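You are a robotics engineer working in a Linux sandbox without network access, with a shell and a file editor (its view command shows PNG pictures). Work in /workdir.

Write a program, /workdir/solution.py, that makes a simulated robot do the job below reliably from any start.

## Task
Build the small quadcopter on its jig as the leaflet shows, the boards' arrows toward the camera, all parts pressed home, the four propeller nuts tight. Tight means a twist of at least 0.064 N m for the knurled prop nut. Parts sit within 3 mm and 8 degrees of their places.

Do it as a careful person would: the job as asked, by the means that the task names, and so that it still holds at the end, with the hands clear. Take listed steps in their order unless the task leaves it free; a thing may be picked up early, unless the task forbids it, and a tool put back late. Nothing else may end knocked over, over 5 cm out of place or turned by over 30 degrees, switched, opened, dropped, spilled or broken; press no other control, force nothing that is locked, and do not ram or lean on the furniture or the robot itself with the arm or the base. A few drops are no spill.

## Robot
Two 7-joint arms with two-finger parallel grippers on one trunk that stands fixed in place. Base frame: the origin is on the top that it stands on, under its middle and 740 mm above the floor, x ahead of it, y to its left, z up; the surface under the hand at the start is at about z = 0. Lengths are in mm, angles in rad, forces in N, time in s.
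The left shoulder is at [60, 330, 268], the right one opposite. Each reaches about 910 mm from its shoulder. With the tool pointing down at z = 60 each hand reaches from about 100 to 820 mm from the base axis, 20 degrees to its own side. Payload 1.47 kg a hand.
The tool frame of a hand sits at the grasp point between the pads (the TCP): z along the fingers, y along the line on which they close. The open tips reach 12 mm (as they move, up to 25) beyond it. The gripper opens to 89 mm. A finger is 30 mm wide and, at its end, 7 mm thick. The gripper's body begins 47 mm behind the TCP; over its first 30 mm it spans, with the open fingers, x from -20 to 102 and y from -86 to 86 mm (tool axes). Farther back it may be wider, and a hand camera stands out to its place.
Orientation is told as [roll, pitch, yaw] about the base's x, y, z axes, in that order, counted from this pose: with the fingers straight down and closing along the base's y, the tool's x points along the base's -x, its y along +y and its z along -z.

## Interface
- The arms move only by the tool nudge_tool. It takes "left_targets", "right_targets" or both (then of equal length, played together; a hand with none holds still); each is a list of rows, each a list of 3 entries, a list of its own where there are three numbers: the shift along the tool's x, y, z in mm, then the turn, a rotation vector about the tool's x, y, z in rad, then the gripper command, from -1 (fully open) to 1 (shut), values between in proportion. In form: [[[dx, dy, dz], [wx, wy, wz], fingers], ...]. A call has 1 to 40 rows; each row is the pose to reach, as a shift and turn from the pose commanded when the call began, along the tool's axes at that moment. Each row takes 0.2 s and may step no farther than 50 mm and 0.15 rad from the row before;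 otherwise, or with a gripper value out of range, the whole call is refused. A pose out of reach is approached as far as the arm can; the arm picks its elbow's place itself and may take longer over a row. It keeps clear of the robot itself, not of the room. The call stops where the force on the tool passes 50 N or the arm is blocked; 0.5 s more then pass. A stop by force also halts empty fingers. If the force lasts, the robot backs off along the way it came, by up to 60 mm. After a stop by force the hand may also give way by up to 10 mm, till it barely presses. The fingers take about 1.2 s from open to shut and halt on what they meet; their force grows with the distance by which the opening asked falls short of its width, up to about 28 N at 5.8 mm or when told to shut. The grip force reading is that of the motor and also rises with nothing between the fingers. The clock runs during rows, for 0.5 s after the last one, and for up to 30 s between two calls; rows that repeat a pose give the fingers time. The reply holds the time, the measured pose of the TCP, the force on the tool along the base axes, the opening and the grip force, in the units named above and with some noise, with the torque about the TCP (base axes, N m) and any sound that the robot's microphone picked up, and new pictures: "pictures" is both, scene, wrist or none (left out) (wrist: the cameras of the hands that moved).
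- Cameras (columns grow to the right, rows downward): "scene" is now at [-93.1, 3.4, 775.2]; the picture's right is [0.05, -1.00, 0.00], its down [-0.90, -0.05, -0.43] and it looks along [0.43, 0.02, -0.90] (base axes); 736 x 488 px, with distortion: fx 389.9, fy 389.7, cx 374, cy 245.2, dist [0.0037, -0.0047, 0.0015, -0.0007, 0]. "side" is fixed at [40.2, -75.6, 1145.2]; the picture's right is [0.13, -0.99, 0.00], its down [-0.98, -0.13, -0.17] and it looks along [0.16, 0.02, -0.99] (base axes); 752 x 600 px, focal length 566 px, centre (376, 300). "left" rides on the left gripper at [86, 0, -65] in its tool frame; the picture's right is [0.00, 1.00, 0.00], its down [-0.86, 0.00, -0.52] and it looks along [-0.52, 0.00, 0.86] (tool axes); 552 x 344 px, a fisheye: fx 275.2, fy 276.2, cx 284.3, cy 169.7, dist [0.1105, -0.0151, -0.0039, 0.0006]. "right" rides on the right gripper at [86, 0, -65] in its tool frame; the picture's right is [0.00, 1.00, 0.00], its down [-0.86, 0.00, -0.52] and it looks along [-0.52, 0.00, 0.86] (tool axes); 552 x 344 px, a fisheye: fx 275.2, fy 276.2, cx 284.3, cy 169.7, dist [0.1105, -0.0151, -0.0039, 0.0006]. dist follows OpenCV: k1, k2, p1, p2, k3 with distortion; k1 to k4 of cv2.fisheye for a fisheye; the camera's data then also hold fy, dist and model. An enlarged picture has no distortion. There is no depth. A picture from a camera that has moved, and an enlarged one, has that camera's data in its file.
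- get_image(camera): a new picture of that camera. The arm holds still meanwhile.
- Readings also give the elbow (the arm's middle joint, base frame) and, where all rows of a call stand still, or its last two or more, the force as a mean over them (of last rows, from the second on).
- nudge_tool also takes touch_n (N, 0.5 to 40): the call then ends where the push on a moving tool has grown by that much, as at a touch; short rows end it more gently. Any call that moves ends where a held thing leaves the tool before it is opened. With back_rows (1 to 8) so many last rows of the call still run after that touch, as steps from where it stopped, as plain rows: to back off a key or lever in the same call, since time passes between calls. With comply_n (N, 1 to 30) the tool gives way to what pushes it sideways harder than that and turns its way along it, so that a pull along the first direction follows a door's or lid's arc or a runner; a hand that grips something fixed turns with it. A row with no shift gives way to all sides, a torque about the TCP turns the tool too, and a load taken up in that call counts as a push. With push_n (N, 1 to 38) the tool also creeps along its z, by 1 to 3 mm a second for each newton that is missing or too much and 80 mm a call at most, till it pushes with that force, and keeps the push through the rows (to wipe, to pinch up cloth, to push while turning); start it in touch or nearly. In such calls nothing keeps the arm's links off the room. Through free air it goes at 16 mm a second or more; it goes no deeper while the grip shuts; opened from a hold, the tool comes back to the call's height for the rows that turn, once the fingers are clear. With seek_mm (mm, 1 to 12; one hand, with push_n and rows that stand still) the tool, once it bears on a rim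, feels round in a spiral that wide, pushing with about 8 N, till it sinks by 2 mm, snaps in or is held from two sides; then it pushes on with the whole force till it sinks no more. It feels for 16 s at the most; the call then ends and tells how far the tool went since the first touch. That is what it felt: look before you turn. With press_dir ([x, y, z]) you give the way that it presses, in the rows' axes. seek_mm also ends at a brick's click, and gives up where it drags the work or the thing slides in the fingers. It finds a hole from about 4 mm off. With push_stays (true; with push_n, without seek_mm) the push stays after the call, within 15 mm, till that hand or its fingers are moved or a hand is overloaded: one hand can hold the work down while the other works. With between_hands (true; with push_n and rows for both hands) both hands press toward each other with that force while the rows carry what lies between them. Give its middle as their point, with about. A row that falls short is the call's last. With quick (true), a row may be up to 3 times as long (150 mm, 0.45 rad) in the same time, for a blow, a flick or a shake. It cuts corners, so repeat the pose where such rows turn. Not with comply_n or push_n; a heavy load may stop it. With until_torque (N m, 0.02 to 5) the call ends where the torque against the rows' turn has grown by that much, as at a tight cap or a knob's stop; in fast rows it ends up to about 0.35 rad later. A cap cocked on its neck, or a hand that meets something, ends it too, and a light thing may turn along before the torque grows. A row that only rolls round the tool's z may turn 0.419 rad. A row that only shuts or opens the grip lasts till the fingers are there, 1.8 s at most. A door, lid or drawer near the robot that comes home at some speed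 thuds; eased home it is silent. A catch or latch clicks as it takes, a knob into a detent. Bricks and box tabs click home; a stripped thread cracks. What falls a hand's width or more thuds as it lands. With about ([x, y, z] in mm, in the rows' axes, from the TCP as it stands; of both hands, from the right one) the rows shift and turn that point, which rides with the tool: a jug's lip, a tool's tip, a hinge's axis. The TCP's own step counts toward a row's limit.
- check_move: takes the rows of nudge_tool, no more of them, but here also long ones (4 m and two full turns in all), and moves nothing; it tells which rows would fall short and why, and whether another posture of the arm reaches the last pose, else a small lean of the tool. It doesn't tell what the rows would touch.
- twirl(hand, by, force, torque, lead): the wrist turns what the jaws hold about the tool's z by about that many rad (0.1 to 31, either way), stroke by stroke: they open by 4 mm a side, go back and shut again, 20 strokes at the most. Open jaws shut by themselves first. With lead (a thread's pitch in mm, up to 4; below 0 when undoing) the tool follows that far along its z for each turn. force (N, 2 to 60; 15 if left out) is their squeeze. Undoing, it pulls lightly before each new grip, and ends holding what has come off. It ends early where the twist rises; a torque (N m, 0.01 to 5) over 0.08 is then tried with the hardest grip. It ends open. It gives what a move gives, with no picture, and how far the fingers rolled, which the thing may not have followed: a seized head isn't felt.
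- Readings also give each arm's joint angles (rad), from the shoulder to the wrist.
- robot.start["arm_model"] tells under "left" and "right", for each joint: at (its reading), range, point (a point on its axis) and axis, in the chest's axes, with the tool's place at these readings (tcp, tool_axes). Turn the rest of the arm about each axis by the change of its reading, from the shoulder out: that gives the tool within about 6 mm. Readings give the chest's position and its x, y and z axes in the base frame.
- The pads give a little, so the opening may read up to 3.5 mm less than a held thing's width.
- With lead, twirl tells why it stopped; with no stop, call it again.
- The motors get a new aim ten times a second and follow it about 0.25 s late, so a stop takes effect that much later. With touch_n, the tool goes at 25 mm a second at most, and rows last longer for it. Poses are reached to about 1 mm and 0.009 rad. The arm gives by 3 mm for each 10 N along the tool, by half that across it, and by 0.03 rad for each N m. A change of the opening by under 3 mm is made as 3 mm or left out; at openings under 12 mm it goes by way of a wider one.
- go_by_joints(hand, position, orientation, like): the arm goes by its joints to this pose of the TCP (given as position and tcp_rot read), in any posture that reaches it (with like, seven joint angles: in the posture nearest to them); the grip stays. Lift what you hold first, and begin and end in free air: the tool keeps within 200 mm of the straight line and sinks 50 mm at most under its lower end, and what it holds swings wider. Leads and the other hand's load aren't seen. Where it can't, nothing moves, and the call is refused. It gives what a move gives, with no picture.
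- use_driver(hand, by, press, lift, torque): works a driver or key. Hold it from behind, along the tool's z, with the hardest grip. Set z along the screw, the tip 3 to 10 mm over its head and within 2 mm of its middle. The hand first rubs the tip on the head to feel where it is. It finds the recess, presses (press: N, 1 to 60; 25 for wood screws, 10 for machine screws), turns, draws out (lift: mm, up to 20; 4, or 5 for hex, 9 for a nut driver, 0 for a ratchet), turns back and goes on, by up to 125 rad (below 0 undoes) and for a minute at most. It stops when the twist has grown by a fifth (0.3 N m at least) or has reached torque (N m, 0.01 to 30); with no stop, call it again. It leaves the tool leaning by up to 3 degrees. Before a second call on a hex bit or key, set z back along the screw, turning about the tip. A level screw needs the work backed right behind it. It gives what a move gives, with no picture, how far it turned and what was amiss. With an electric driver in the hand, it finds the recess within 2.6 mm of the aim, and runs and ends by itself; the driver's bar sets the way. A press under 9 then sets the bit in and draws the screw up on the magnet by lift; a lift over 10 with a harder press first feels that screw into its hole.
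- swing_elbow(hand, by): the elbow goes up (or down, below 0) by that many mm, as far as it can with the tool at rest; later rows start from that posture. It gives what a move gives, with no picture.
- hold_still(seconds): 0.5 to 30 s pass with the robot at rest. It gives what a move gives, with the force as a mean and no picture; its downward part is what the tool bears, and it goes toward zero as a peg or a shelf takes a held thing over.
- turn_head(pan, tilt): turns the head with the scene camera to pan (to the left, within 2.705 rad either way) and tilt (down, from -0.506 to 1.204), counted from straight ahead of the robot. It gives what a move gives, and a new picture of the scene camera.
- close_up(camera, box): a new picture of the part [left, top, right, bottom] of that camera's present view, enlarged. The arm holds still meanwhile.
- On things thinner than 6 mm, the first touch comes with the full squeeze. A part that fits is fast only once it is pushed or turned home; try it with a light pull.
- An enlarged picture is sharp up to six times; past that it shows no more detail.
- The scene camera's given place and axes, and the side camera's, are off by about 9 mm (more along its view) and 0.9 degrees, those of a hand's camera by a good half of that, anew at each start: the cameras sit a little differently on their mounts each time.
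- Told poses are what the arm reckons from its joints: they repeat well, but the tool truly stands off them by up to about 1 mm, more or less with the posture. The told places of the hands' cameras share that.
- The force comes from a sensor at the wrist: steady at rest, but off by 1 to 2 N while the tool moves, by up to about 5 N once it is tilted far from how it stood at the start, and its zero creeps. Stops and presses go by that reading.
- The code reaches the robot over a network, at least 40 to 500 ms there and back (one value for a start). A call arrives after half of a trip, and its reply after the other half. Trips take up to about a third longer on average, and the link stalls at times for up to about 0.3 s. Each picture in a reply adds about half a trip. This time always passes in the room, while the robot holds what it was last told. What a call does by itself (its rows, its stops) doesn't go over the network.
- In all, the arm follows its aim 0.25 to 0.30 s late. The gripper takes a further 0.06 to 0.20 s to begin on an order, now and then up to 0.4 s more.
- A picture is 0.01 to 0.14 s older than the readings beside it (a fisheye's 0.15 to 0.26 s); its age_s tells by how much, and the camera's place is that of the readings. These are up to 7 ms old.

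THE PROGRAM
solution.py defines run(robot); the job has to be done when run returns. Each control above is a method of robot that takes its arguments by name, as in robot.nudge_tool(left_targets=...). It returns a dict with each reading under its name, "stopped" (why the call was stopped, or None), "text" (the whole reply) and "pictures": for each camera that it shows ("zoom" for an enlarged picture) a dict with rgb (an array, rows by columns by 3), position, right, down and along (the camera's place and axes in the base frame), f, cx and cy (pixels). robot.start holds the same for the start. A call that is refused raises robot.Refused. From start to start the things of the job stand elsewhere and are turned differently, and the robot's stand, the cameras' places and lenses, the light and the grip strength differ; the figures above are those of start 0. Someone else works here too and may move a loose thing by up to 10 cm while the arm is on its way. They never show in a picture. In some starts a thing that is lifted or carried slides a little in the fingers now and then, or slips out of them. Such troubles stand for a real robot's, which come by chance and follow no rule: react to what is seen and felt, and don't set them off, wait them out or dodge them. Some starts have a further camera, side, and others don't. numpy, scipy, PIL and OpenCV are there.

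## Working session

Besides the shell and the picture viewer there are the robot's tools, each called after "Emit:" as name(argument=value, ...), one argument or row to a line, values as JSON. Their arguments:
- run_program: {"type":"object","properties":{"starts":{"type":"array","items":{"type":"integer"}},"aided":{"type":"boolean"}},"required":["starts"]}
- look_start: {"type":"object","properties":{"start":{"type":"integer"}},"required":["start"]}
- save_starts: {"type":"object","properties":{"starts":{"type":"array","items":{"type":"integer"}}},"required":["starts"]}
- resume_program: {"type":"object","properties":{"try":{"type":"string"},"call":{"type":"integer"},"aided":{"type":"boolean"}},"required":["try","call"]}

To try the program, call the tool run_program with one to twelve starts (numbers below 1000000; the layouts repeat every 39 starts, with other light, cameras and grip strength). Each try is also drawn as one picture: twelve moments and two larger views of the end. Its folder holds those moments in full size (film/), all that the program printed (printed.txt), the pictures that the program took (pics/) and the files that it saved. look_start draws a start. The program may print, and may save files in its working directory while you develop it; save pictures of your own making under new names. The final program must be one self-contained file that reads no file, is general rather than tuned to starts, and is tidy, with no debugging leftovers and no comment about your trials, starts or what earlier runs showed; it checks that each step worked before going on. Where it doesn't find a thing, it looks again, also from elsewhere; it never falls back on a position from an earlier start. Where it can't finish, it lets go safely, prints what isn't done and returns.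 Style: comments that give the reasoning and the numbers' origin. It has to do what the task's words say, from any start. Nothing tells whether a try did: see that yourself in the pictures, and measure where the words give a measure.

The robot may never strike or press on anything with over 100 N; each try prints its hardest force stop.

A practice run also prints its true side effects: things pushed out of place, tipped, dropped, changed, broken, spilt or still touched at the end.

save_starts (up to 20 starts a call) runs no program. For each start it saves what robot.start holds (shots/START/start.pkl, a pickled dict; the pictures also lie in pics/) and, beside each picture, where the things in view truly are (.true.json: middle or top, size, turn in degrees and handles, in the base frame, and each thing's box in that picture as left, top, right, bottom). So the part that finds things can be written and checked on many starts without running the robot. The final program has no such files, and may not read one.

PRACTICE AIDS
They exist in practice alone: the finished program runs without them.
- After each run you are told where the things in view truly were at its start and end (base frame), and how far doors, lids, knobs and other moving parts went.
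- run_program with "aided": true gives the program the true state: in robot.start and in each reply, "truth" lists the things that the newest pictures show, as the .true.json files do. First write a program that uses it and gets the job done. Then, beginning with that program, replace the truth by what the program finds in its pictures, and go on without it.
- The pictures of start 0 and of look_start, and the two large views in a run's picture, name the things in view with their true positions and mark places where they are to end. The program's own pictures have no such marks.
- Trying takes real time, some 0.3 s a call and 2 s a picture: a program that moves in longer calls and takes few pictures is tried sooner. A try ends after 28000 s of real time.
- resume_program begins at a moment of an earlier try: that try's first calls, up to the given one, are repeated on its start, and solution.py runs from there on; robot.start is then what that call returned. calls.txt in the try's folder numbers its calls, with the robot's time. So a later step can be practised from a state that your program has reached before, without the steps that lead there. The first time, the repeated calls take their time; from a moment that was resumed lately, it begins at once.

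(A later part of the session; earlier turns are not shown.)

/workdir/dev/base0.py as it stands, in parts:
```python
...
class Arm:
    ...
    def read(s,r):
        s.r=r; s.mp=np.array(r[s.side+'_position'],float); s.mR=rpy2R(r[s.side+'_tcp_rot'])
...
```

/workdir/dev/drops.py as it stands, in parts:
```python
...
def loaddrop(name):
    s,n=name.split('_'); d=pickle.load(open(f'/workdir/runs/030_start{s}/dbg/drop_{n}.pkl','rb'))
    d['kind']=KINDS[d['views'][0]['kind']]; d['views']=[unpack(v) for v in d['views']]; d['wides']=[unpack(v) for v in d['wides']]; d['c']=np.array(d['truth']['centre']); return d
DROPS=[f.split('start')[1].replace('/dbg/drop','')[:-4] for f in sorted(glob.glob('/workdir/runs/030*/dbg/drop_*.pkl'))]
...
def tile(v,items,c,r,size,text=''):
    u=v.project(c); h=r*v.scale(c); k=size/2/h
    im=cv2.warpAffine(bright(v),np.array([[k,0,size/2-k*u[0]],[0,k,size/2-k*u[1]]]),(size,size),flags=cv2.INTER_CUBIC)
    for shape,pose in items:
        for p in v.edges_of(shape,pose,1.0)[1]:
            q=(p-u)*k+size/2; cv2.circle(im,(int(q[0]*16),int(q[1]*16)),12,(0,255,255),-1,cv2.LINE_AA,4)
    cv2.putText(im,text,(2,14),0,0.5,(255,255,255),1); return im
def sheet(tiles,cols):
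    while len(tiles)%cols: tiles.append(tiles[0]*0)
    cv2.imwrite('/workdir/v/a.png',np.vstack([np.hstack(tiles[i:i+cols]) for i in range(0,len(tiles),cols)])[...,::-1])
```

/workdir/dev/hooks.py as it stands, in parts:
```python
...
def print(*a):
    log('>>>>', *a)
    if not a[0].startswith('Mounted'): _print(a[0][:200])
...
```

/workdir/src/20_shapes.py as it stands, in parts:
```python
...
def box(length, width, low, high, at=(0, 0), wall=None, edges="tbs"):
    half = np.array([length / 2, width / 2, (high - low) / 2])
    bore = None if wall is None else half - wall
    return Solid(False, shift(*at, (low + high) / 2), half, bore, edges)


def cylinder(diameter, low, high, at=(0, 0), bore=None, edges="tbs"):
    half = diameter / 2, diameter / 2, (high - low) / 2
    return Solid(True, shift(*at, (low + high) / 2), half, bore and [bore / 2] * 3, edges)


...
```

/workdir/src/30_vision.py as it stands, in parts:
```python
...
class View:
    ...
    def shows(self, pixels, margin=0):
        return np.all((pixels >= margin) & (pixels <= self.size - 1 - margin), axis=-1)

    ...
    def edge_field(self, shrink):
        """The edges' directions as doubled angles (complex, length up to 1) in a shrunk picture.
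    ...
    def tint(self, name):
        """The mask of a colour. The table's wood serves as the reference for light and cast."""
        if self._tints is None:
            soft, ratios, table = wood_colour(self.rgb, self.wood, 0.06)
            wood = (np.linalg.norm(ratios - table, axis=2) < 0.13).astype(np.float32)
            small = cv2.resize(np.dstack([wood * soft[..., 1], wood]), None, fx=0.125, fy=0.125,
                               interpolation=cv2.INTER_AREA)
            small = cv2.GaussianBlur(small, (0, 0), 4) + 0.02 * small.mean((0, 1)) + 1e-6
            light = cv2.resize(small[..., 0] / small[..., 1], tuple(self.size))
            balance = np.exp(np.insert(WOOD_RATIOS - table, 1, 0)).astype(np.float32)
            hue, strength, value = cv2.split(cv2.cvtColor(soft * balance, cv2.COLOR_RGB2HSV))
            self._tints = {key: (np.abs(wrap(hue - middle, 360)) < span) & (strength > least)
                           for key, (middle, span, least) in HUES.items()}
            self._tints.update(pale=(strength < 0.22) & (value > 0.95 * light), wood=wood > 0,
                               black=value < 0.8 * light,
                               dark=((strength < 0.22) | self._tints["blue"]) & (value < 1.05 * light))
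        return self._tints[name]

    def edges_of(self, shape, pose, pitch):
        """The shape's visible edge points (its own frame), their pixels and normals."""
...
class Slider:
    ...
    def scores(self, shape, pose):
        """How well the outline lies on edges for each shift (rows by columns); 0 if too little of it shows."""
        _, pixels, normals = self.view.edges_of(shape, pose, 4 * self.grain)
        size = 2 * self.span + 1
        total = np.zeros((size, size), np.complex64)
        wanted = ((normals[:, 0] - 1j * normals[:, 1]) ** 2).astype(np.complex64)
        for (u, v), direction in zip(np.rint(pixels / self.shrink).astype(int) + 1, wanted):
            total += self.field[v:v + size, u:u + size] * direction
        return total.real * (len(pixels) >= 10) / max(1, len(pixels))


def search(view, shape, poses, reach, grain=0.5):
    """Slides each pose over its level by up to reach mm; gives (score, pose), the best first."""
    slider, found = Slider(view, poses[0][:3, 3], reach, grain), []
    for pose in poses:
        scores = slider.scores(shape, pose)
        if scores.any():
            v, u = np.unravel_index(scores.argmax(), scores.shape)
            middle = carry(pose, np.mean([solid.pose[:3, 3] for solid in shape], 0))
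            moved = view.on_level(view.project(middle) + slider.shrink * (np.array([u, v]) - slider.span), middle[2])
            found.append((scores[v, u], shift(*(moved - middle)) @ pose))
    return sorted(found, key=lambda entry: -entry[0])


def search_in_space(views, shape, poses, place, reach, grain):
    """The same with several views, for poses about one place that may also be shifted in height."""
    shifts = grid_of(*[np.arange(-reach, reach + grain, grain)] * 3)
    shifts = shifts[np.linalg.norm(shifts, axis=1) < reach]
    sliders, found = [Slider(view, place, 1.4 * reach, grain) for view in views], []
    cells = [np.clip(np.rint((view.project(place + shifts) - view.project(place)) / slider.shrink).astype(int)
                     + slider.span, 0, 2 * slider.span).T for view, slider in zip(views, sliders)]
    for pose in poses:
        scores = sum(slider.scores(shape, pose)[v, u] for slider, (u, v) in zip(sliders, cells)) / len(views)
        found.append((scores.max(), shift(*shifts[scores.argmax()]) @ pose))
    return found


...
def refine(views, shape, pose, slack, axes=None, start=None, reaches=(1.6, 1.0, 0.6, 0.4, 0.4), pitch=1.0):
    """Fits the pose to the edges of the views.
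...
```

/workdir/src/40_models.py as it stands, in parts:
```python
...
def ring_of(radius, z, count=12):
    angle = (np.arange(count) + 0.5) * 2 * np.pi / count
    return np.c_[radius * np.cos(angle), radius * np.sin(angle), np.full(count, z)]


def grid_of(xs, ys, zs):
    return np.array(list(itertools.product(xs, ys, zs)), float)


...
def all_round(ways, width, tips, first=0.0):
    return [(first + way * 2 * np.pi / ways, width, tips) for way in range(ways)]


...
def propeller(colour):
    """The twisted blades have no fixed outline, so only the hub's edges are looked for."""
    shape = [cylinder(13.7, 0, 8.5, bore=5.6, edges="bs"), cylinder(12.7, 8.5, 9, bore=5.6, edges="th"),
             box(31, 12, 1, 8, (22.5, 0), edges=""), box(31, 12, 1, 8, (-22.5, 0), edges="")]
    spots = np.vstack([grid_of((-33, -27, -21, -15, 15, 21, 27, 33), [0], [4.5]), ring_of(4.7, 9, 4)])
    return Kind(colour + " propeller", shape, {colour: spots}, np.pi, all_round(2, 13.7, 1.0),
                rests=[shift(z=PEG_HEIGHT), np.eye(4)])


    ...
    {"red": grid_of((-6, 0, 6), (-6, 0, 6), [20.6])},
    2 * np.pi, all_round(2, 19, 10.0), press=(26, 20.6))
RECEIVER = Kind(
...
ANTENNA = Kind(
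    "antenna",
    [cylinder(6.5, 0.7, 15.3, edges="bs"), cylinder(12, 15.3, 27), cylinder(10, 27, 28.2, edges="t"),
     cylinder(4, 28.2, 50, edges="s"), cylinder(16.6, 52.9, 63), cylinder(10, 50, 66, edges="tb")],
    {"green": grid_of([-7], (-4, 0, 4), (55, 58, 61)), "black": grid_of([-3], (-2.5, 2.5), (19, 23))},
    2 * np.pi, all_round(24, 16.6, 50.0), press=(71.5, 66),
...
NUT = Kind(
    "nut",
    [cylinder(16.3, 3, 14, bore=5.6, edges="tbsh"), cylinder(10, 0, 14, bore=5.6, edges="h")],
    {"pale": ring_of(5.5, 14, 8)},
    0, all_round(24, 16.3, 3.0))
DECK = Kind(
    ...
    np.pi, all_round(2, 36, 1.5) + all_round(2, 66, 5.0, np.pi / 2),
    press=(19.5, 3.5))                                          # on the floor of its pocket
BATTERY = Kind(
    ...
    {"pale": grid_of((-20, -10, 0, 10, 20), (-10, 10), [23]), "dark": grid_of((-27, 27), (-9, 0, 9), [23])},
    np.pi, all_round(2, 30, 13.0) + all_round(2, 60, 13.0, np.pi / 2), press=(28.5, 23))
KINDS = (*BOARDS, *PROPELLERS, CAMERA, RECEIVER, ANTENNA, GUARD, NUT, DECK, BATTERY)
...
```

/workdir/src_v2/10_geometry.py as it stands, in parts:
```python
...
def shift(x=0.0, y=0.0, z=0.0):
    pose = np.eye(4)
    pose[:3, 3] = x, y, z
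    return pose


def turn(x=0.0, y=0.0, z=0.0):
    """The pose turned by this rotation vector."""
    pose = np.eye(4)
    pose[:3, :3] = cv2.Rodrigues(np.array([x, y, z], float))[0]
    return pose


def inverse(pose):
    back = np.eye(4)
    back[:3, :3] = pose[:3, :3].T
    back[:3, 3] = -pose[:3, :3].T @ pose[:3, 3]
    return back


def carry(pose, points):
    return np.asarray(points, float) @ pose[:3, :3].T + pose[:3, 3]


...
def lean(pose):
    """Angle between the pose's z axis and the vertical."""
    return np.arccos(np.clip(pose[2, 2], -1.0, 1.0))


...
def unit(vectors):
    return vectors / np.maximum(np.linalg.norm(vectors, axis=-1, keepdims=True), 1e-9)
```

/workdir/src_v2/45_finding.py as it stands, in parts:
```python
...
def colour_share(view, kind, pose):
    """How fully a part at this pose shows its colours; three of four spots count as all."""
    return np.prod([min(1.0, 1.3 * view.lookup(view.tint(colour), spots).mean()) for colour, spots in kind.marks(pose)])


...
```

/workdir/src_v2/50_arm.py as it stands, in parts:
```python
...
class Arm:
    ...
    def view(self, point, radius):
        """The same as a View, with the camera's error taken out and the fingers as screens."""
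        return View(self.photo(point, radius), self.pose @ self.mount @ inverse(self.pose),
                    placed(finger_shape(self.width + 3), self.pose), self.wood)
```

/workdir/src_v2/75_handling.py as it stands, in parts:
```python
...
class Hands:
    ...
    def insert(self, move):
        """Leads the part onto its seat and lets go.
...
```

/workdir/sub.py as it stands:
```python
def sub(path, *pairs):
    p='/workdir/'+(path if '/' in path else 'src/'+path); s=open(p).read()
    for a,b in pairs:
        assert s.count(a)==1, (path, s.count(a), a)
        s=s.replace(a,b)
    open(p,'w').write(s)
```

View /workdir/v/a.png

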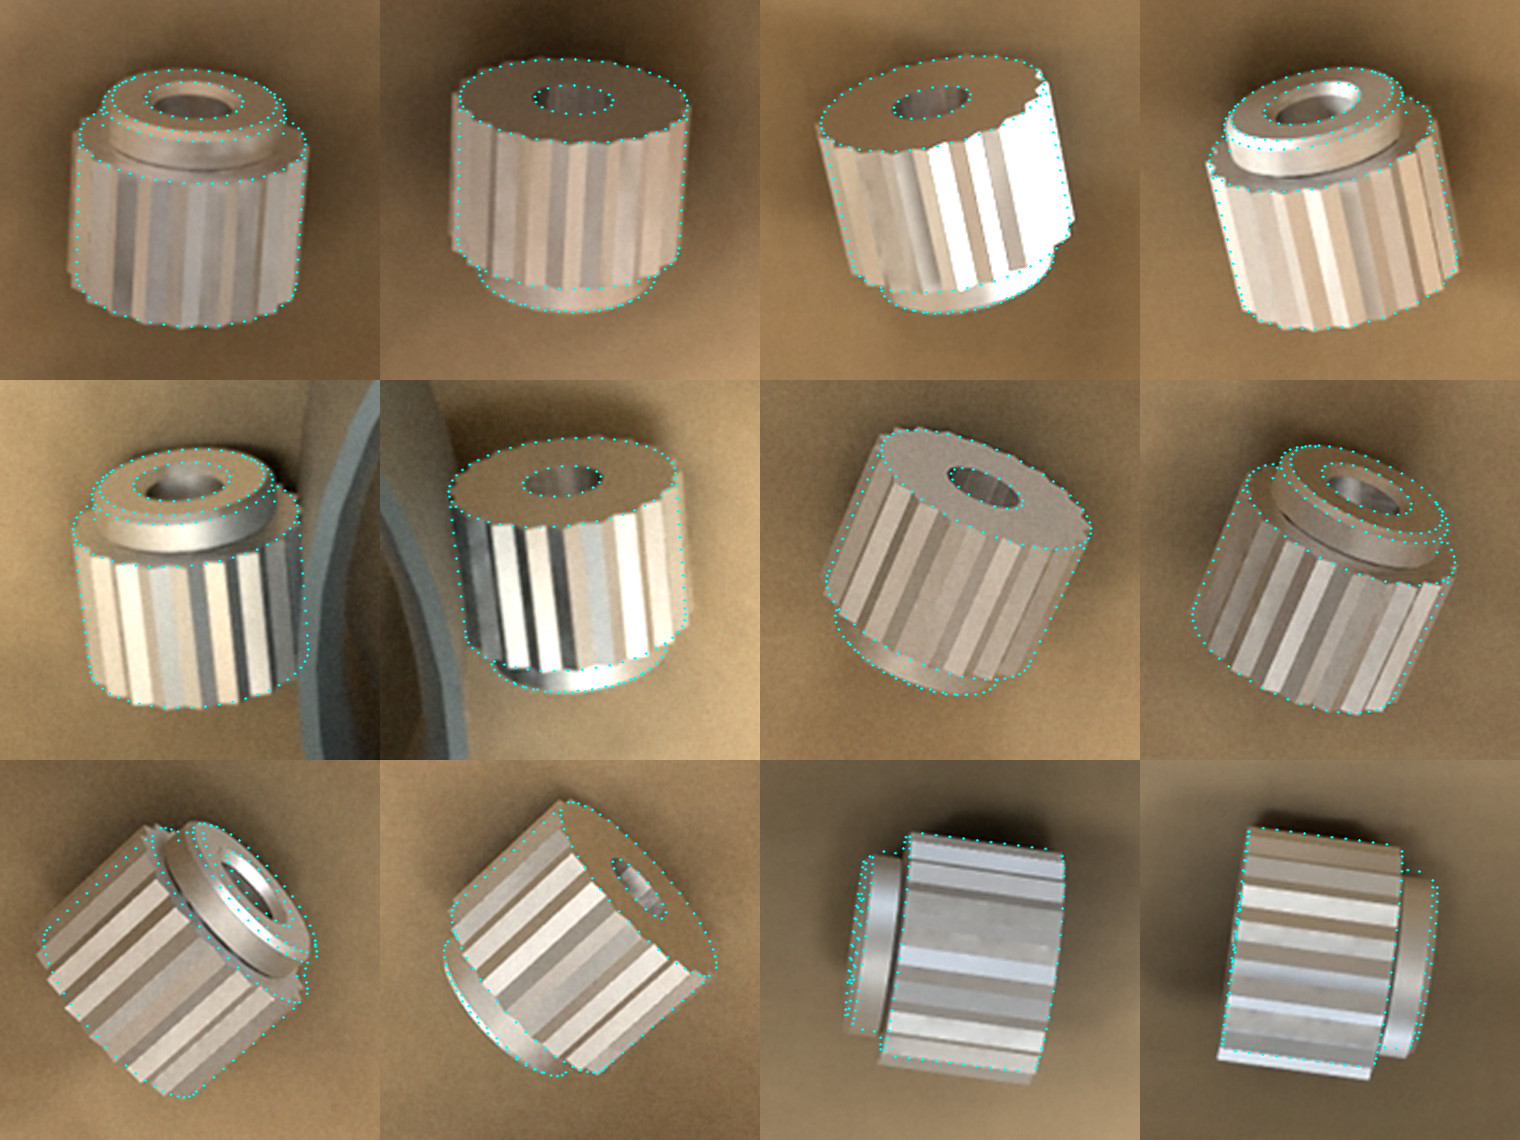

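```bash
cd /workdir; cat > t_tmp.py <<'E'
import sys; sys.path.insert(0,'/workdir')
from sub import sub
sub('40_models.py',
('''cylinder(10, 0, 14, bore=5.6, edges="h")],
    {"pale": ring_of(5.5, 14, 8)},
    0, all_round(24, 16.3, 3.0))''','''cylinder(12.8, 0, 14, bore=5.6, edges="bsh")],
    {"pale": ring_of(5.5, 14, 8)},
    0, all_round(24, 16.3, 3.0), lying={"busy": grid_of((-3, 3), (-3, 3), (5, 11))})'''),
('''    2 * np.pi, all_round(2, 19, 10.0), press=(26, 20.6))''',
 '''    2 * np.pi, all_round(2, 19, 10.0), press=(26, 20.6), lying={"red": grid_of((-6, 0), (-6, 6), (3, 10, 17))})'''),
('''    press=(19.5, 3.5))                                          # on the floor of its pocket''',
 '''    press=(19.5, 3.5),                                          # on the floor of its pocket
    lying={"dark": grid_of((-45, -27, -9, 9, 27, 45), (-11, 11), [0])})'''),
('''all_round(2, 60, 13.0, np.pi / 2), press=(28.5, 23))''',
 '''all_round(2, 60, 13.0, np.pi / 2), press=(28.5, 23),
    lying={"grey": grid_of((-24, -8, 8, 24), (-9, 9), (5, 18))})'''),
)
sub('30_vision.py',
('''                               black=value < 0.8 * light,
''','''                               black=value < 0.8 * light, grey=strength < 0.3,
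                               busy=cv2.GaussianBlur(np.abs(self.edge_field(1)), (0, 0), 3) > 0.15,
'''))
E
python3 t_tmp.py; cat > dev/fallen.py <<'E'
def attitudes(kind, step):
    """A part's turns all over the sphere, about step rad apart, with its middle at the origin."""
    period = 0 if kind is ANTENNA else kind.period
    for tilt in np.arange(0, 3.15, step):
        count = max(1, 4 * round(np.pi / 2 * np.sin(tilt) / step))
        for spin in np.arange(max(1, round(count * period / 2 / np.pi))) * 2 * np.pi / count:
            for yaw in np.arange(0, 6.28 if count > 1 else period + 0.01, step):
                yield turn(z=yaw) @ turn(y=tilt) @ turn(z=spin) @ shift(*-kind.middle)

def best_of(views, kind, poses, place, reach, grain, count):
    found = search_in_space(views, kind.shape, poses, place, reach, grain)
    found = sorted(found, key=lambda entry: -entry[0])[:30 * count]
    found = [(score * (0.25 + 0.75 * np.mean([colour_share(view, kind, pose) for view in views])), pose) for score, pose in found]
    return sorted(found, key=lambda entry: -entry[0])[:count]

def any_pose(kind, place, views, verbose=False):
    grain = 0.5 + kind.radius / 30
    t = time.time()
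    rough = best_of(views, kind, [shift(*place) @ pose for pose in attitudes(kind, np.pi / 12)], place, 25, grain, 12)
    t1 = time.time(); fits = []
    for score, pose in rough:
        middle = shift(*carry(pose, kind.middle))
        poses = [middle @ turn(*step) @ inverse(middle) @ pose for step in grid_of(*[(-0.09, 0, 0.09)] * 3)]
        pose = best_of(views, kind, poses, middle[:3, 3], 4 * grain, grain / 2, 1)[0][1]
        middle = shift(*carry(pose, kind.middle))
        pose = refine(views, kind.shape, pose, (3, 3, 3, 0.1, 0.1, 0.1), middle, reaches=(2, 1.6, 1.2, 1, 0.8)).pose
        share = np.mean([refine([view], kind.shape, pose, (0.5, 0.5, 0.5, 0.003, 0.003, 0.003), reaches=(1, 0.6, 0.4)).share for view in views])
        colour = np.mean([colour_share(view, kind, pose) for view in views])
        fits.append((share * (0.5 + 0.5 * colour), share, colour, score, pose))
    fits.sort(key=lambda entry: -entry[0])
    return fits, t1 - t, time.time() - t1
E
cat > dev/t_fall.py <<'E'
exec(open('/workdir/dev/drops.py').read()); exec(open('/workdir/dev/fallen.py').read())
rng=np.random.default_rng(0); T=[]
for n in DROPS:
    d=loaddrop(n); t=d['truth']; k=d['kind']
    if not any(w in k.name for w in sys.argv[2:]): continue
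    fits,ta,tb=any_pose(k,d['c']+rng.uniform(-10,10,3),d['views'])
    m,sh,co,sc,p=fits[0]
    other=next((f for f in fits if f[4][:3,2]@p[:3,2]<.9),None)
    print(n,k.name[:8],f"tilt {t['tilt']} est {lean(p)*57.3:.0f} err",carry(p,k.middle)-d['c'],f'share {sh:.2f} col {co:.2f} coarse {sc:.2f}',other and f'| other {lean(other[4])*57.3:.0f} {other[0]/m:.2f}',f'{ta:.0f}+{tb:.0f}s',flush=True)
    T.append(tile(d['views'][0],[(k.shape,p)],d['c'],k.radius+8,250,n))
sheet(T,6); os.rename('/workdir/v/a.png',f'/workdir/v/{sys.argv[1]}.png')
E
export OMP_NUM_THREADS=1 OPENBLAS_NUM_THREADS=1; (timeout 570 python3 dev/t_fall.py b nut board receiver propeller > /tmp/b.txt 2>&1 &  timeout 570 python3 dev/t_fall.py c camera battery deck > /tmp/c.txt 2>&1; wait); cat /tmp/b.txt /tmp/c.txt
```

```text
0_0 nut tilt 0 est 0 err [-0.31 -0.08  0.5 ] share 0.89 col 1.00 coarse 0.81 None 3+3s
0_3 nut tilt 90 est 90 err [-1.07 -0.08 -0.  ] share 0.83 col 0.98 coarse 0.51 | other 87 0.87 3+3s
0_5 orange p tilt 173 est 173 err [ 0.14 -0.04 -0.92] share 0.95 col 1.00 coarse 0.72 | other 89 0.78 9+2s
0_8 receiver tilt 0 est 1 err [-0.27 -0.06  0.34] share 0.97 col 1.00 coarse 0.89 | other 90 0.81 15+2s
1_0 nut tilt 0 est 1 err [-0.04  0.26  0.23] share 0.70 col 1.00 coarse 0.74 None 3+3s
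1_1 flight c tilt 180 est 71 err [ 11.45   7.05 -15.25] share 0.54 col 1.00 coarse 0.37 | other 7 0.86 7+3s
1_5 teal pro tilt 180 est 180 err [ 0.57  0.64 -0.32] share 0.79 col 1.00 coarse 0.70 | other 2 0.76 10+2s
10_0 nut tilt 0 est 1 err [ 0.17 -0.22 -0.17] share 0.84 col 1.00 coarse 0.84 None 4+4s
10_1 flight c tilt 28 est 97 err [-7.09 15.94  6.43] share 0.34 col 0.92 coarse 0.37 | other 83 0.86 10+4s
10_5 orange p tilt 154 est 20 err [ 0.1  -0.01  0.37] share 0.74 col 1.00 coarse 0.63 | other 101 0.42 7+1s
10_8 receiver tilt 0 est 1 err [ 0.33 -0.73  0.46] share 0.86 col 1.00 coarse 0.72 | other 89 1.00 10+2s
2_0 nut tilt 90 est 89 err [-0.34 -0.88  0.8 ] share 0.78 col 1.00 coarse 0.48 | other 91 0.75 2+3s
2_1 video bo tilt 180 est 3 err [ 0.51  0.36 -1.75] share 0.68 col 1.00 coarse 0.29 | other 176 0.85 10+3s
2_5 orange p tilt 0 est 1 err [ 0.94  0.05 -0.16] share 0.80 col 0.91 coarse 0.63 | other 150 0.61 11+3s
2_8 receiver tilt 180 est 11 err [ 2.07 -1.22  0.39] share 0.57 col 1.00 coarse 0.80 | other 99 0.83 17+2s
3_1 speed co tilt 0 est 180 err [-0.83  0.47 -0.6 ] share 0.83 col 1.00 coarse 0.32 | other 0 0.99 9+4s
3_5 teal pro tilt 180 est 97 err [-21.55  11.02 -14.1 ] share 0.58 col 0.95 coarse 0.83 | other 83 0.77 9+2s
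3_8 receiver tilt 90 est 114 err [-1.26  0.25  2.14] share 0.84 col 1.00 coarse 0.91 | other 66 1.00 15+3s
4_0 nut tilt 0 est 1 err [0.26 0.35 0.61] share 0.84 col 1.00 coarse 0.81 None 3+3s
4_3 nut tilt 90 est 90 err [0.23 0.44 0.62] share 0.83 col 1.00 coarse 0.50 | other 94 0.70 3+3s
4_5 orange p tilt 3 est 83 err [ -3.47 -25.31 -18.57] share 0.53 col 0.92 coarse 0.74 | other 97 1.00 10+2s
7_0 nut tilt 90 est 89 err [0.58 0.63 1.3 ] share 0.76 col 1.00 coarse 0.45 | other 77 0.86 3+3s
7_7 nut tilt 90 est 90 err [0.02 0.27 0.85] share 0.80 col 1.00 coarse 0.46 | other 67 0.76 3+3s
7_8 receiver tilt 90 est 90 err [0.54 0.08 0.47] share 0.98 col 1.00 coarse 0.92 | other 90 1.00 15+2s
8_0 nut tilt 90 est 91 err [ 0.02  1.57 -0.35] share 0.90 col 0.99 coarse 0.59 | other 89 0.72 2+2s
8_1 video bo tilt 180 est 5 err [-0.39  2.08 -2.57] share 0.60 col 1.00 coarse 0.41 | other 175 0.95 5+2s
8_3 nut tilt 0 est 1 err [-0.74  1.18 -0.1 ] share 0.87 col 1.00 coarse 0.87 None 2+2s
8_5 orange p tilt 180 est 4 err [ 0.43  1.96 -0.09] share 0.69 col 0.98 coarse 0.67 | other 38 0.62 6+1s
8_7 nut tilt 90 est 89 err [ 0.75 -0.83 -0.3 ] share 0.76 col 0.98 coarse 0.57 | other 91 0.84 2+2s
0_2 camera tilt 180 est 180 err [-0.81  0.04 -0.45] share 0.96 col 1.00 coarse 0.82 | other 1 0.80 35+3s
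0_4 battery tilt 0 est 180 err [-0.49  0.2  -0.74] share 0.99 col 1.00 coarse 0.66 | other 0 0.98 14+4s
1_4 battery tilt 145 est 146 err [ 0.75  0.83 -0.71] share 0.78 col 1.00 coarse 0.69 | other 84 0.83 14+3s
1_6 deck tilt 0 est 171 err [-0.69 -0.63 -9.33] share 0.59 col 0.99 coarse 0.62 | other 6 0.96 18+4s
10_2 camera tilt 0 est 0 err [-0.03  0.04 -0.4 ] share 0.90 col 1.00 coarse 0.71 | other 89 0.92 25+2s
10_4 battery tilt 90 est 92 err [ 0.91 -1.05  0.15] share 0.74 col 0.98 coarse 0.64 | other 111 0.89 10+4s
10_6 deck tilt 14 est 15 err [ 0.99 -0.74 -0.72] share 0.80 col 1.00 coarse 0.72 | other 52 0.50 19+4s
2_2 camera tilt 90 est 91 err [-0.01 -0.58 -9.08] share 0.81 col 0.87 coarse 0.61 | other 89 1.00 29+3s
2_4 battery tilt 0 est 0 err [ 0.12  0.09 -0.19] share 0.91 col 1.00 coarse 0.60 | other 179 0.98 13+4s
2_6 deck tilt 180 est 180 err [ 0.74  0.85 -0.48] share 0.88 col 0.96 coarse 0.55 | other 154 0.54 17+5s
3_2 camera tilt 90 est 89 err [ 2.58 -4.25 -5.49] share 0.59 col 1.00 coarse 0.64 | other 98 0.83 30+3s
3_4 battery tilt 0 est 0 err [-0.57  1.26  0.11] share 0.99 col 1.00 coarse 0.77 | other 178 0.95 8+3s
3_6 deck tilt 163 est 168 err [-1.97 -0.17  3.27] share 0.60 col 1.00 coarse 0.49 | other 155 0.87 11+3s
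4_4 battery tilt 90 est 90 err [-0.4   0.82 -0.07] share 0.88 col 1.00 coarse 0.72 | other 90 0.99 8+2s
4_6 deck tilt 146 est 145 err [-0.31  1.   -0.47] share 0.92 col 0.74 coarse 0.42 | other 76 0.51 10+3s
7_2 camera tilt 0 est 0 err [ 0.14 -0.64  0.12] share 0.93 col 1.00 coarse 0.59 | other 179 0.76 20+2s
7_4 battery tilt 90 est 89 err [-0.05  0.91 -0.87] share 0.82 col 1.00 coarse 0.74 | other 91 0.98 8+2s
8_2 camera tilt 76 est 104 err [-4.79 -3.08 -3.83] share 0.93 col 1.00 coarse 0.83 | other 76 0.94 20+2s
8_4 battery tilt 180 est 178 err [ 0.29  0.78 -1.6 ] share 0.80 col 1.00 coarse 0.66 | other 151 0.48 8+2s
8_6 deck tilt 0 est 1 err [ 0.68  1.95 -0.36] share 0.81 col 1.00 coarse 0.54 | other 171 0.68 11+3s
```

```bash
cd /workdir; cat > t_tmp.py <<'E'
import sys; sys.path.insert(0,'/workdir')
from sub import sub
sub('30_vision.py',
('''        """How well the outline lies on edges for each shift (rows by columns); 0 if too little of it shows."""
''','''        """For each shift (rows by columns), how many of the outline's points lie on edges; and of how many."""
'''),
('''        return total.real * (len(pixels) >= 10) / max(1, len(pixels))
''','''        return total.real, len(pixels)
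'''),
('''        scores = slider.scores(shape, pose)
        if scores.any():
''','''        scores, count = slider.scores(shape, pose)
        if count >= 10:
'''),
('''found.append((scores[v, u], shift''','''found.append((scores[v, u] / count, shift'''),
('''    """The same with several views, for poses about one place that may also be shifted in height."""
''','''    """The same with several views, for poses about one place that may also be shifted in height.

    A short outline meets edges by chance more readily, so the score grows with the root of the length.
    """
'''),
('''        scores = sum(slider.scores(shape, pose)[v, u] for slider, (u, v) in zip(sliders, cells)) / len(views)
''','''        maps, counts = zip(*(slider.scores(shape, pose) for slider in sliders))
        scores = sum(one[v, u] for one, (u, v) in zip(maps, cells)) / np.sqrt(sum(counts) + 10)
'''))
sub('40_models.py',
('''press=(26, 20.6), lying={"red": grid_of((-6, 0), (-6, 6), (3, 10, 17))})''','''press=(26, 20.6),
    lying={"red": grid_of((-6, 0), (-6, 6), (3, 10, 17)), "black": grid_of([16.5], (-3, 3), (10.5, 16.5))})'''),
('''             box(31, 12, 1, 8, (22.5, 0), edges=""), box(31, 12, 1, 8, (-22.5, 0), edges="")]
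''','''             cylinder(7.3, 0, 0.2, bore=7, edges="b"),          # only the underside is countersunk
             box(31, 12, 1, 8, (22.5, 0), edges=""), box(31, 12, 1, 8, (-22.5, 0), edges="")]
'''))
E
python3 t_tmp.py; cat > dev/fallen.py <<'E'
def attitudes(kind, step):
    """A part's turns all over the sphere, about step rad apart, with its middle at the origin."""
    period = 0 if kind is ANTENNA else kind.period
    for tilt in np.arange(0, 3.15, step):
        count = max(1, 4 * round(np.pi / 2 * np.sin(tilt) / step))
        for spin in np.arange(max(1, round(count * period / 2 / np.pi))) * 2 * np.pi / count:
            for yaw in np.arange(0, 6.28 if count > 1 else period + 0.01, step):
                yield turn(z=yaw) @ turn(y=tilt) @ turn(z=spin) @ shift(*-kind.middle)

def colour_factor(views, kind, pose):
    return 0.25 + 0.75 * np.mean([colour_share(view, kind, pose) for view in views])

def best_of(views, kind, poses, place, reach, grain, count):
    found = search_in_space(views, kind.shape, poses, place, reach, grain)
    found = [(score * colour_factor(views, kind, pose), pose) for score, pose in found]
    return [pose for _, pose in sorted(found, key=lambda entry: -entry[0])[:count]]

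QUARTERS = [turn(*r) for r in Rotation.create_group("O").as_rotvec()]
def fitted(views, kind, pose, tilt=0.1):
    pose = refine(views, kind.shape, pose, (3, 3, 3, tilt, tilt, 0.1), shift(*carry(pose, kind.middle)), reaches=(2, 1.5, 1, 0.8)).pose
    fits = [refine([view], kind.shape, pose, (0.5, 0.5, 0.5, 0.003, 0.003, 0.003), reaches=(1, 0.6, 0.4)) for view in views]
    share = np.mean([f.share for f in fits]); n = sum(len(view.edges_of(kind.shape, pose, 1)[0]) for view in views)
    return share * np.sqrt(n) * colour_factor(views, kind, pose), share, pose

def any_pose(kind, place, views, verbose=False):
    grain = 0.6 + kind.radius / 60
    t = time.time()
    rough = best_of(views, kind, [shift(*place) @ pose for pose in attitudes(kind, np.pi / 12)], place, 25, grain, 10)
    t1 = time.time(); fits = []
    for pose in rough:
        middle = shift(*carry(pose, kind.middle))
        poses = [middle @ turn(*step) @ inverse(middle) @ pose for step in grid_of(*[(-0.09, 0, 0.09)] * 3)]
        fits.append(fitted(views, kind, best_of(views, kind, poses, middle[:3, 3], 4 * grain, grain / 2, 1)[0]))
    best = max(fits, key=lambda entry: entry[0])[2]
    body = shift(*kind.middle * [0, 0, 1])
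    fits += [fitted(views, kind, best @ body @ quarter @ inverse(body)) for quarter in QUARTERS]
    for _, _, pose in sorted(fits, key=lambda entry: -entry[0])[:8]:
        up = pose[2, :3]; axis = np.eye(3)[np.abs(up).argmax()] * np.sign(up[np.abs(up).argmax()])
        middle = shift(*carry(pose, kind.middle))
        k = np.cross(pose[:3, :3] @ axis, [0, 0, 1])
        level = middle @ turn(*unit(k) * np.arcsin(np.linalg.norm(k))) @ inverse(middle) @ pose
        m, s, p = fitted(views, kind, level, 0.002); fits.append((1.07 * m, s, p))
    fits.sort(key=lambda entry: -entry[0])
    return fits, t1 - t, time.time() - t1
E
cat > dev/t_fall.py <<'E'
exec(open('/workdir/dev/drops.py').read()); exec(open('/workdir/dev/fallen.py').read())
T=[]
for i,n in enumerate(DROPS):
    rng=np.random.default_rng(i)
    d=loaddrop(n); t=d['truth']; k=d['kind']
    if not any(w in k.name or w==n for w in sys.argv[2:]) or (k is NUT and t['tilt']==0 and n[0] in '148'): continue
    fits,ta,tb=any_pose(k,d['c']+rng.uniform(-10,10,3),d['views'])
    m,sh,p=fits[0]
    other=next((f for f in fits if f[2][:3,2]@p[:3,2]<.9),None)
    print(n,k.name[:8],f"tilt {t['tilt']} est {lean(p)*57.3:.0f} err",(carry(p,k.middle)-d['c']).round(1),f'share {sh:.2f} col {colour_factor(d["views"],k,p):.2f}',other and f'| other {lean(other[2])*57.3:.0f} {other[0]/m:.2f}',f'{ta:.0f}+{tb:.0f}s',flush=True)
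    T.append(tile(d['views'][0],[(k.shape,p)],d['c'],k.radius+8,250,n))
sheet(T,6); os.rename('/workdir/v/a.png',f'/workdir/v/{sys.argv[1]}.png')
E
export OMP_NUM_THREADS=1 OPENBLAS_NUM_THREADS=1; (timeout 570 python3 dev/t_fall.py b nut board receiver propeller > /tmp/b.txt 2>&1 &  timeout 570 python3 dev/t_fall.py c camera battery deck > /tmp/c.txt 2>&1; wait); sort -k2,2 /tmp/b.txt /tmp/c.txt
```

```text
0_4 battery tilt 0 est 0 err [-0.5  0.1  0. ] share 0.97 col 1.00 | other 180 0.71 10+4s
10_4 battery tilt 90 est 89 err [ 0.8 -0.7  0.5] share 0.86 col 0.99 | other 91 0.85 10+4s
1_4 battery tilt 145 est 146 err [ 0.7  0.8 -0.7] share 0.79 col 1.00 | other 34 0.87 11+4s
2_4 battery tilt 0 est 0 err [ 0.1  0.1 -0.2] share 0.89 col 1.00 | other 180 0.87 11+4s
3_4 battery tilt 0 est 0 err [-0.6  1.2  0.1] share 0.99 col 1.00 | other 180 0.64 10+4s
4_4 battery tilt 90 est 90 err [-0.3  0.8 -0.3] share 0.87 col 1.00 | other 90 0.96 10+4s
7_4 battery tilt 90 est 90 err [-0.   0.9 -0.8] share 0.82 col 1.00 | other 90 0.96 10+4s
8_4 battery tilt 180 est 180 err [ 0.2  1.3 -1.4] share 0.88 col 1.00 | other 145 0.46 10+4s
0_2 camera tilt 180 est 0 err [-0.8  0.  -0.4] share 0.77 col 1.00 | other 180 0.92 27+3s
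10_2 camera tilt 0 est 0 err [-0.   0.  -0.4] share 0.90 col 1.00 | other 180 0.69 25+3s
2_2 camera tilt 90 est 91 err [-0.  -0.5  0.1] share 0.74 col 0.88 | other 0 0.62 25+3s
3_2 camera tilt 90 est 90 err [-1.3 -0.2  2.9] share 0.57 col 0.99 | other 0 0.77 26+3s
7_2 camera tilt 0 est 0 err [ 0.1 -0.6  0.1] share 0.93 col 1.00 | other 89 0.52 27+3s
8_2 camera tilt 76 est 76 err [-0.5  0.2 -0.3] share 0.90 col 0.99 | other 15 0.69 26+3s
10_6 deck tilt 14 est 14 err [ 0.4 -0.8  0.1] share 0.91 col 1.00 | other 166 0.57 15+6s
1_6 deck tilt 0 est 1 err [0.9 0.8 0.5] share 0.93 col 1.00 | other 31 0.33 13+6s
2_6 deck tilt 180 est 180 err [ 0.6  0.7 -0.1] share 0.90 col 0.97 | other 36 0.54 14+6s
3_6 deck tilt 163 est 22 err [-3.2 -1.2  3.9] share 0.44 col 1.00 | other 157 0.97 14+6s
4_6 deck tilt 146 est 145 err [-0.3  1.  -0.5] share 0.92 col 0.80 | other 150 0.49 13+6s
8_6 deck tilt 0 est 0 err [ 0.8  2.4 -1.4] share 0.82 col 1.00 | other 167 0.49 14+7s
10_1 flight c tilt 28 est 153 err [ 0.3  0.1 -0.2] share 0.78 col 1.00 | other 27 0.91 6+4s
1_1 flight c tilt 180 est 1 err [-1.3  0.1 -4.4] share 0.62 col 0.99 | other 180 0.97 6+3s
0_0 nut tilt 0 est 0 err [-0.3 -0.1  0.5] share 0.85 col 1.00 | other 180 0.42 2+3s
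0_3 nut tilt 90 est 90 err [-1.1 -0.1 -0. ] share 0.82 col 0.99 | other 87 0.70 2+3s
2_0 nut tilt 90 est 90 err [-0.3 -0.8  0.8] share 0.77 col 0.99 | other 90 0.67 2+3s
4_3 nut tilt 90 est 90 err [0.2 0.4 0.6] share 0.83 col 0.99 | other 90 0.69 2+3s
7_0 nut tilt 90 est 90 err [0.6 0.6 1.3] share 0.76 col 0.99 | other 99 0.69 2+3s
7_7 nut tilt 90 est 90 err [0.  0.3 0.9] share 0.80 col 1.00 | other 68 0.76 2+3s
8_0 nut tilt 90 est 90 err [ 0.3  1.5 -1. ] share 0.88 col 0.99 | other 90 0.73 2+3s
8_7 nut tilt 90 est 90 err [ 0.8 -0.9 -0.3] share 0.75 col 0.98 | other 90 0.80 2+3s
0_5 orange p tilt 173 est 172 err [ 0.1 -0.1 -0.8] share 0.79 col 1.00 | other 3 0.79 7+2s
10_5 orange p tilt 154 est 154 err [0.1 0.1 0. ] share 0.75 col 1.00 | other 20 0.98 7+2s
2_5 orange p tilt 0 est 0 err [ 1.   0.1 -0.2] share 0.75 col 0.93 | other 172 0.74 7+2s
4_5 orange p tilt 3 est 5 err [ 0.2 -0.3  0.4] share 0.79 col 0.93 | other 172 0.86 7+2s
8_5 orange p tilt 180 est 5 err [0.4 2.  0.1] share 0.72 col 0.99 | other 180 0.87 7+2s
0_8 receiver tilt 0 est 0 err [-0.3 -0.1  0.3] share 0.97 col 1.00 | other 90 0.72 12+2s
10_8 receiver tilt 0 est 90 err [ 0.3 -0.5  0.4] share 0.90 col 1.00 | other 180 1.00 11+2s
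2_8 receiver tilt 180 est 180 err [ 0.5 -0.7 -0.4] share 0.92 col 1.00 | other 0 1.00 11+2s
3_8 receiver tilt 90 est 90 err [-0.7  0.6  0. ] share 0.89 col 1.00 | other 90 1.00 11+2s
7_8 receiver tilt 90 est 88 err [0.3 0.3 0.4] share 0.93 col 1.00 | other 92 1.00 11+2s
3_1 speed co tilt 0 est 180 err [-0.8  0.5 -0.6] share 0.83 col 1.00 | other 0 0.98 6+4s
1_5 teal pro tilt 180 est 180 err [ 0.6  0.7 -0.2] share 0.72 col 1.00 | other 0 0.82 7+2s
3_5 teal pro tilt 180 est 180 err [ 0.1  0.9 -0.8] share 0.59 col 1.00 | other 18 0.87 7+2s
2_1 video bo tilt 180 est 0 err [ 0.5  0.2 -1.3] share 0.83 col 1.00 | other 180 0.96 6+3s
8_1 video bo tilt 180 est 0 err [-0.3  1.1 -0.3] share 0.86 col 1.00 | other 180 0.96 7+3s
```

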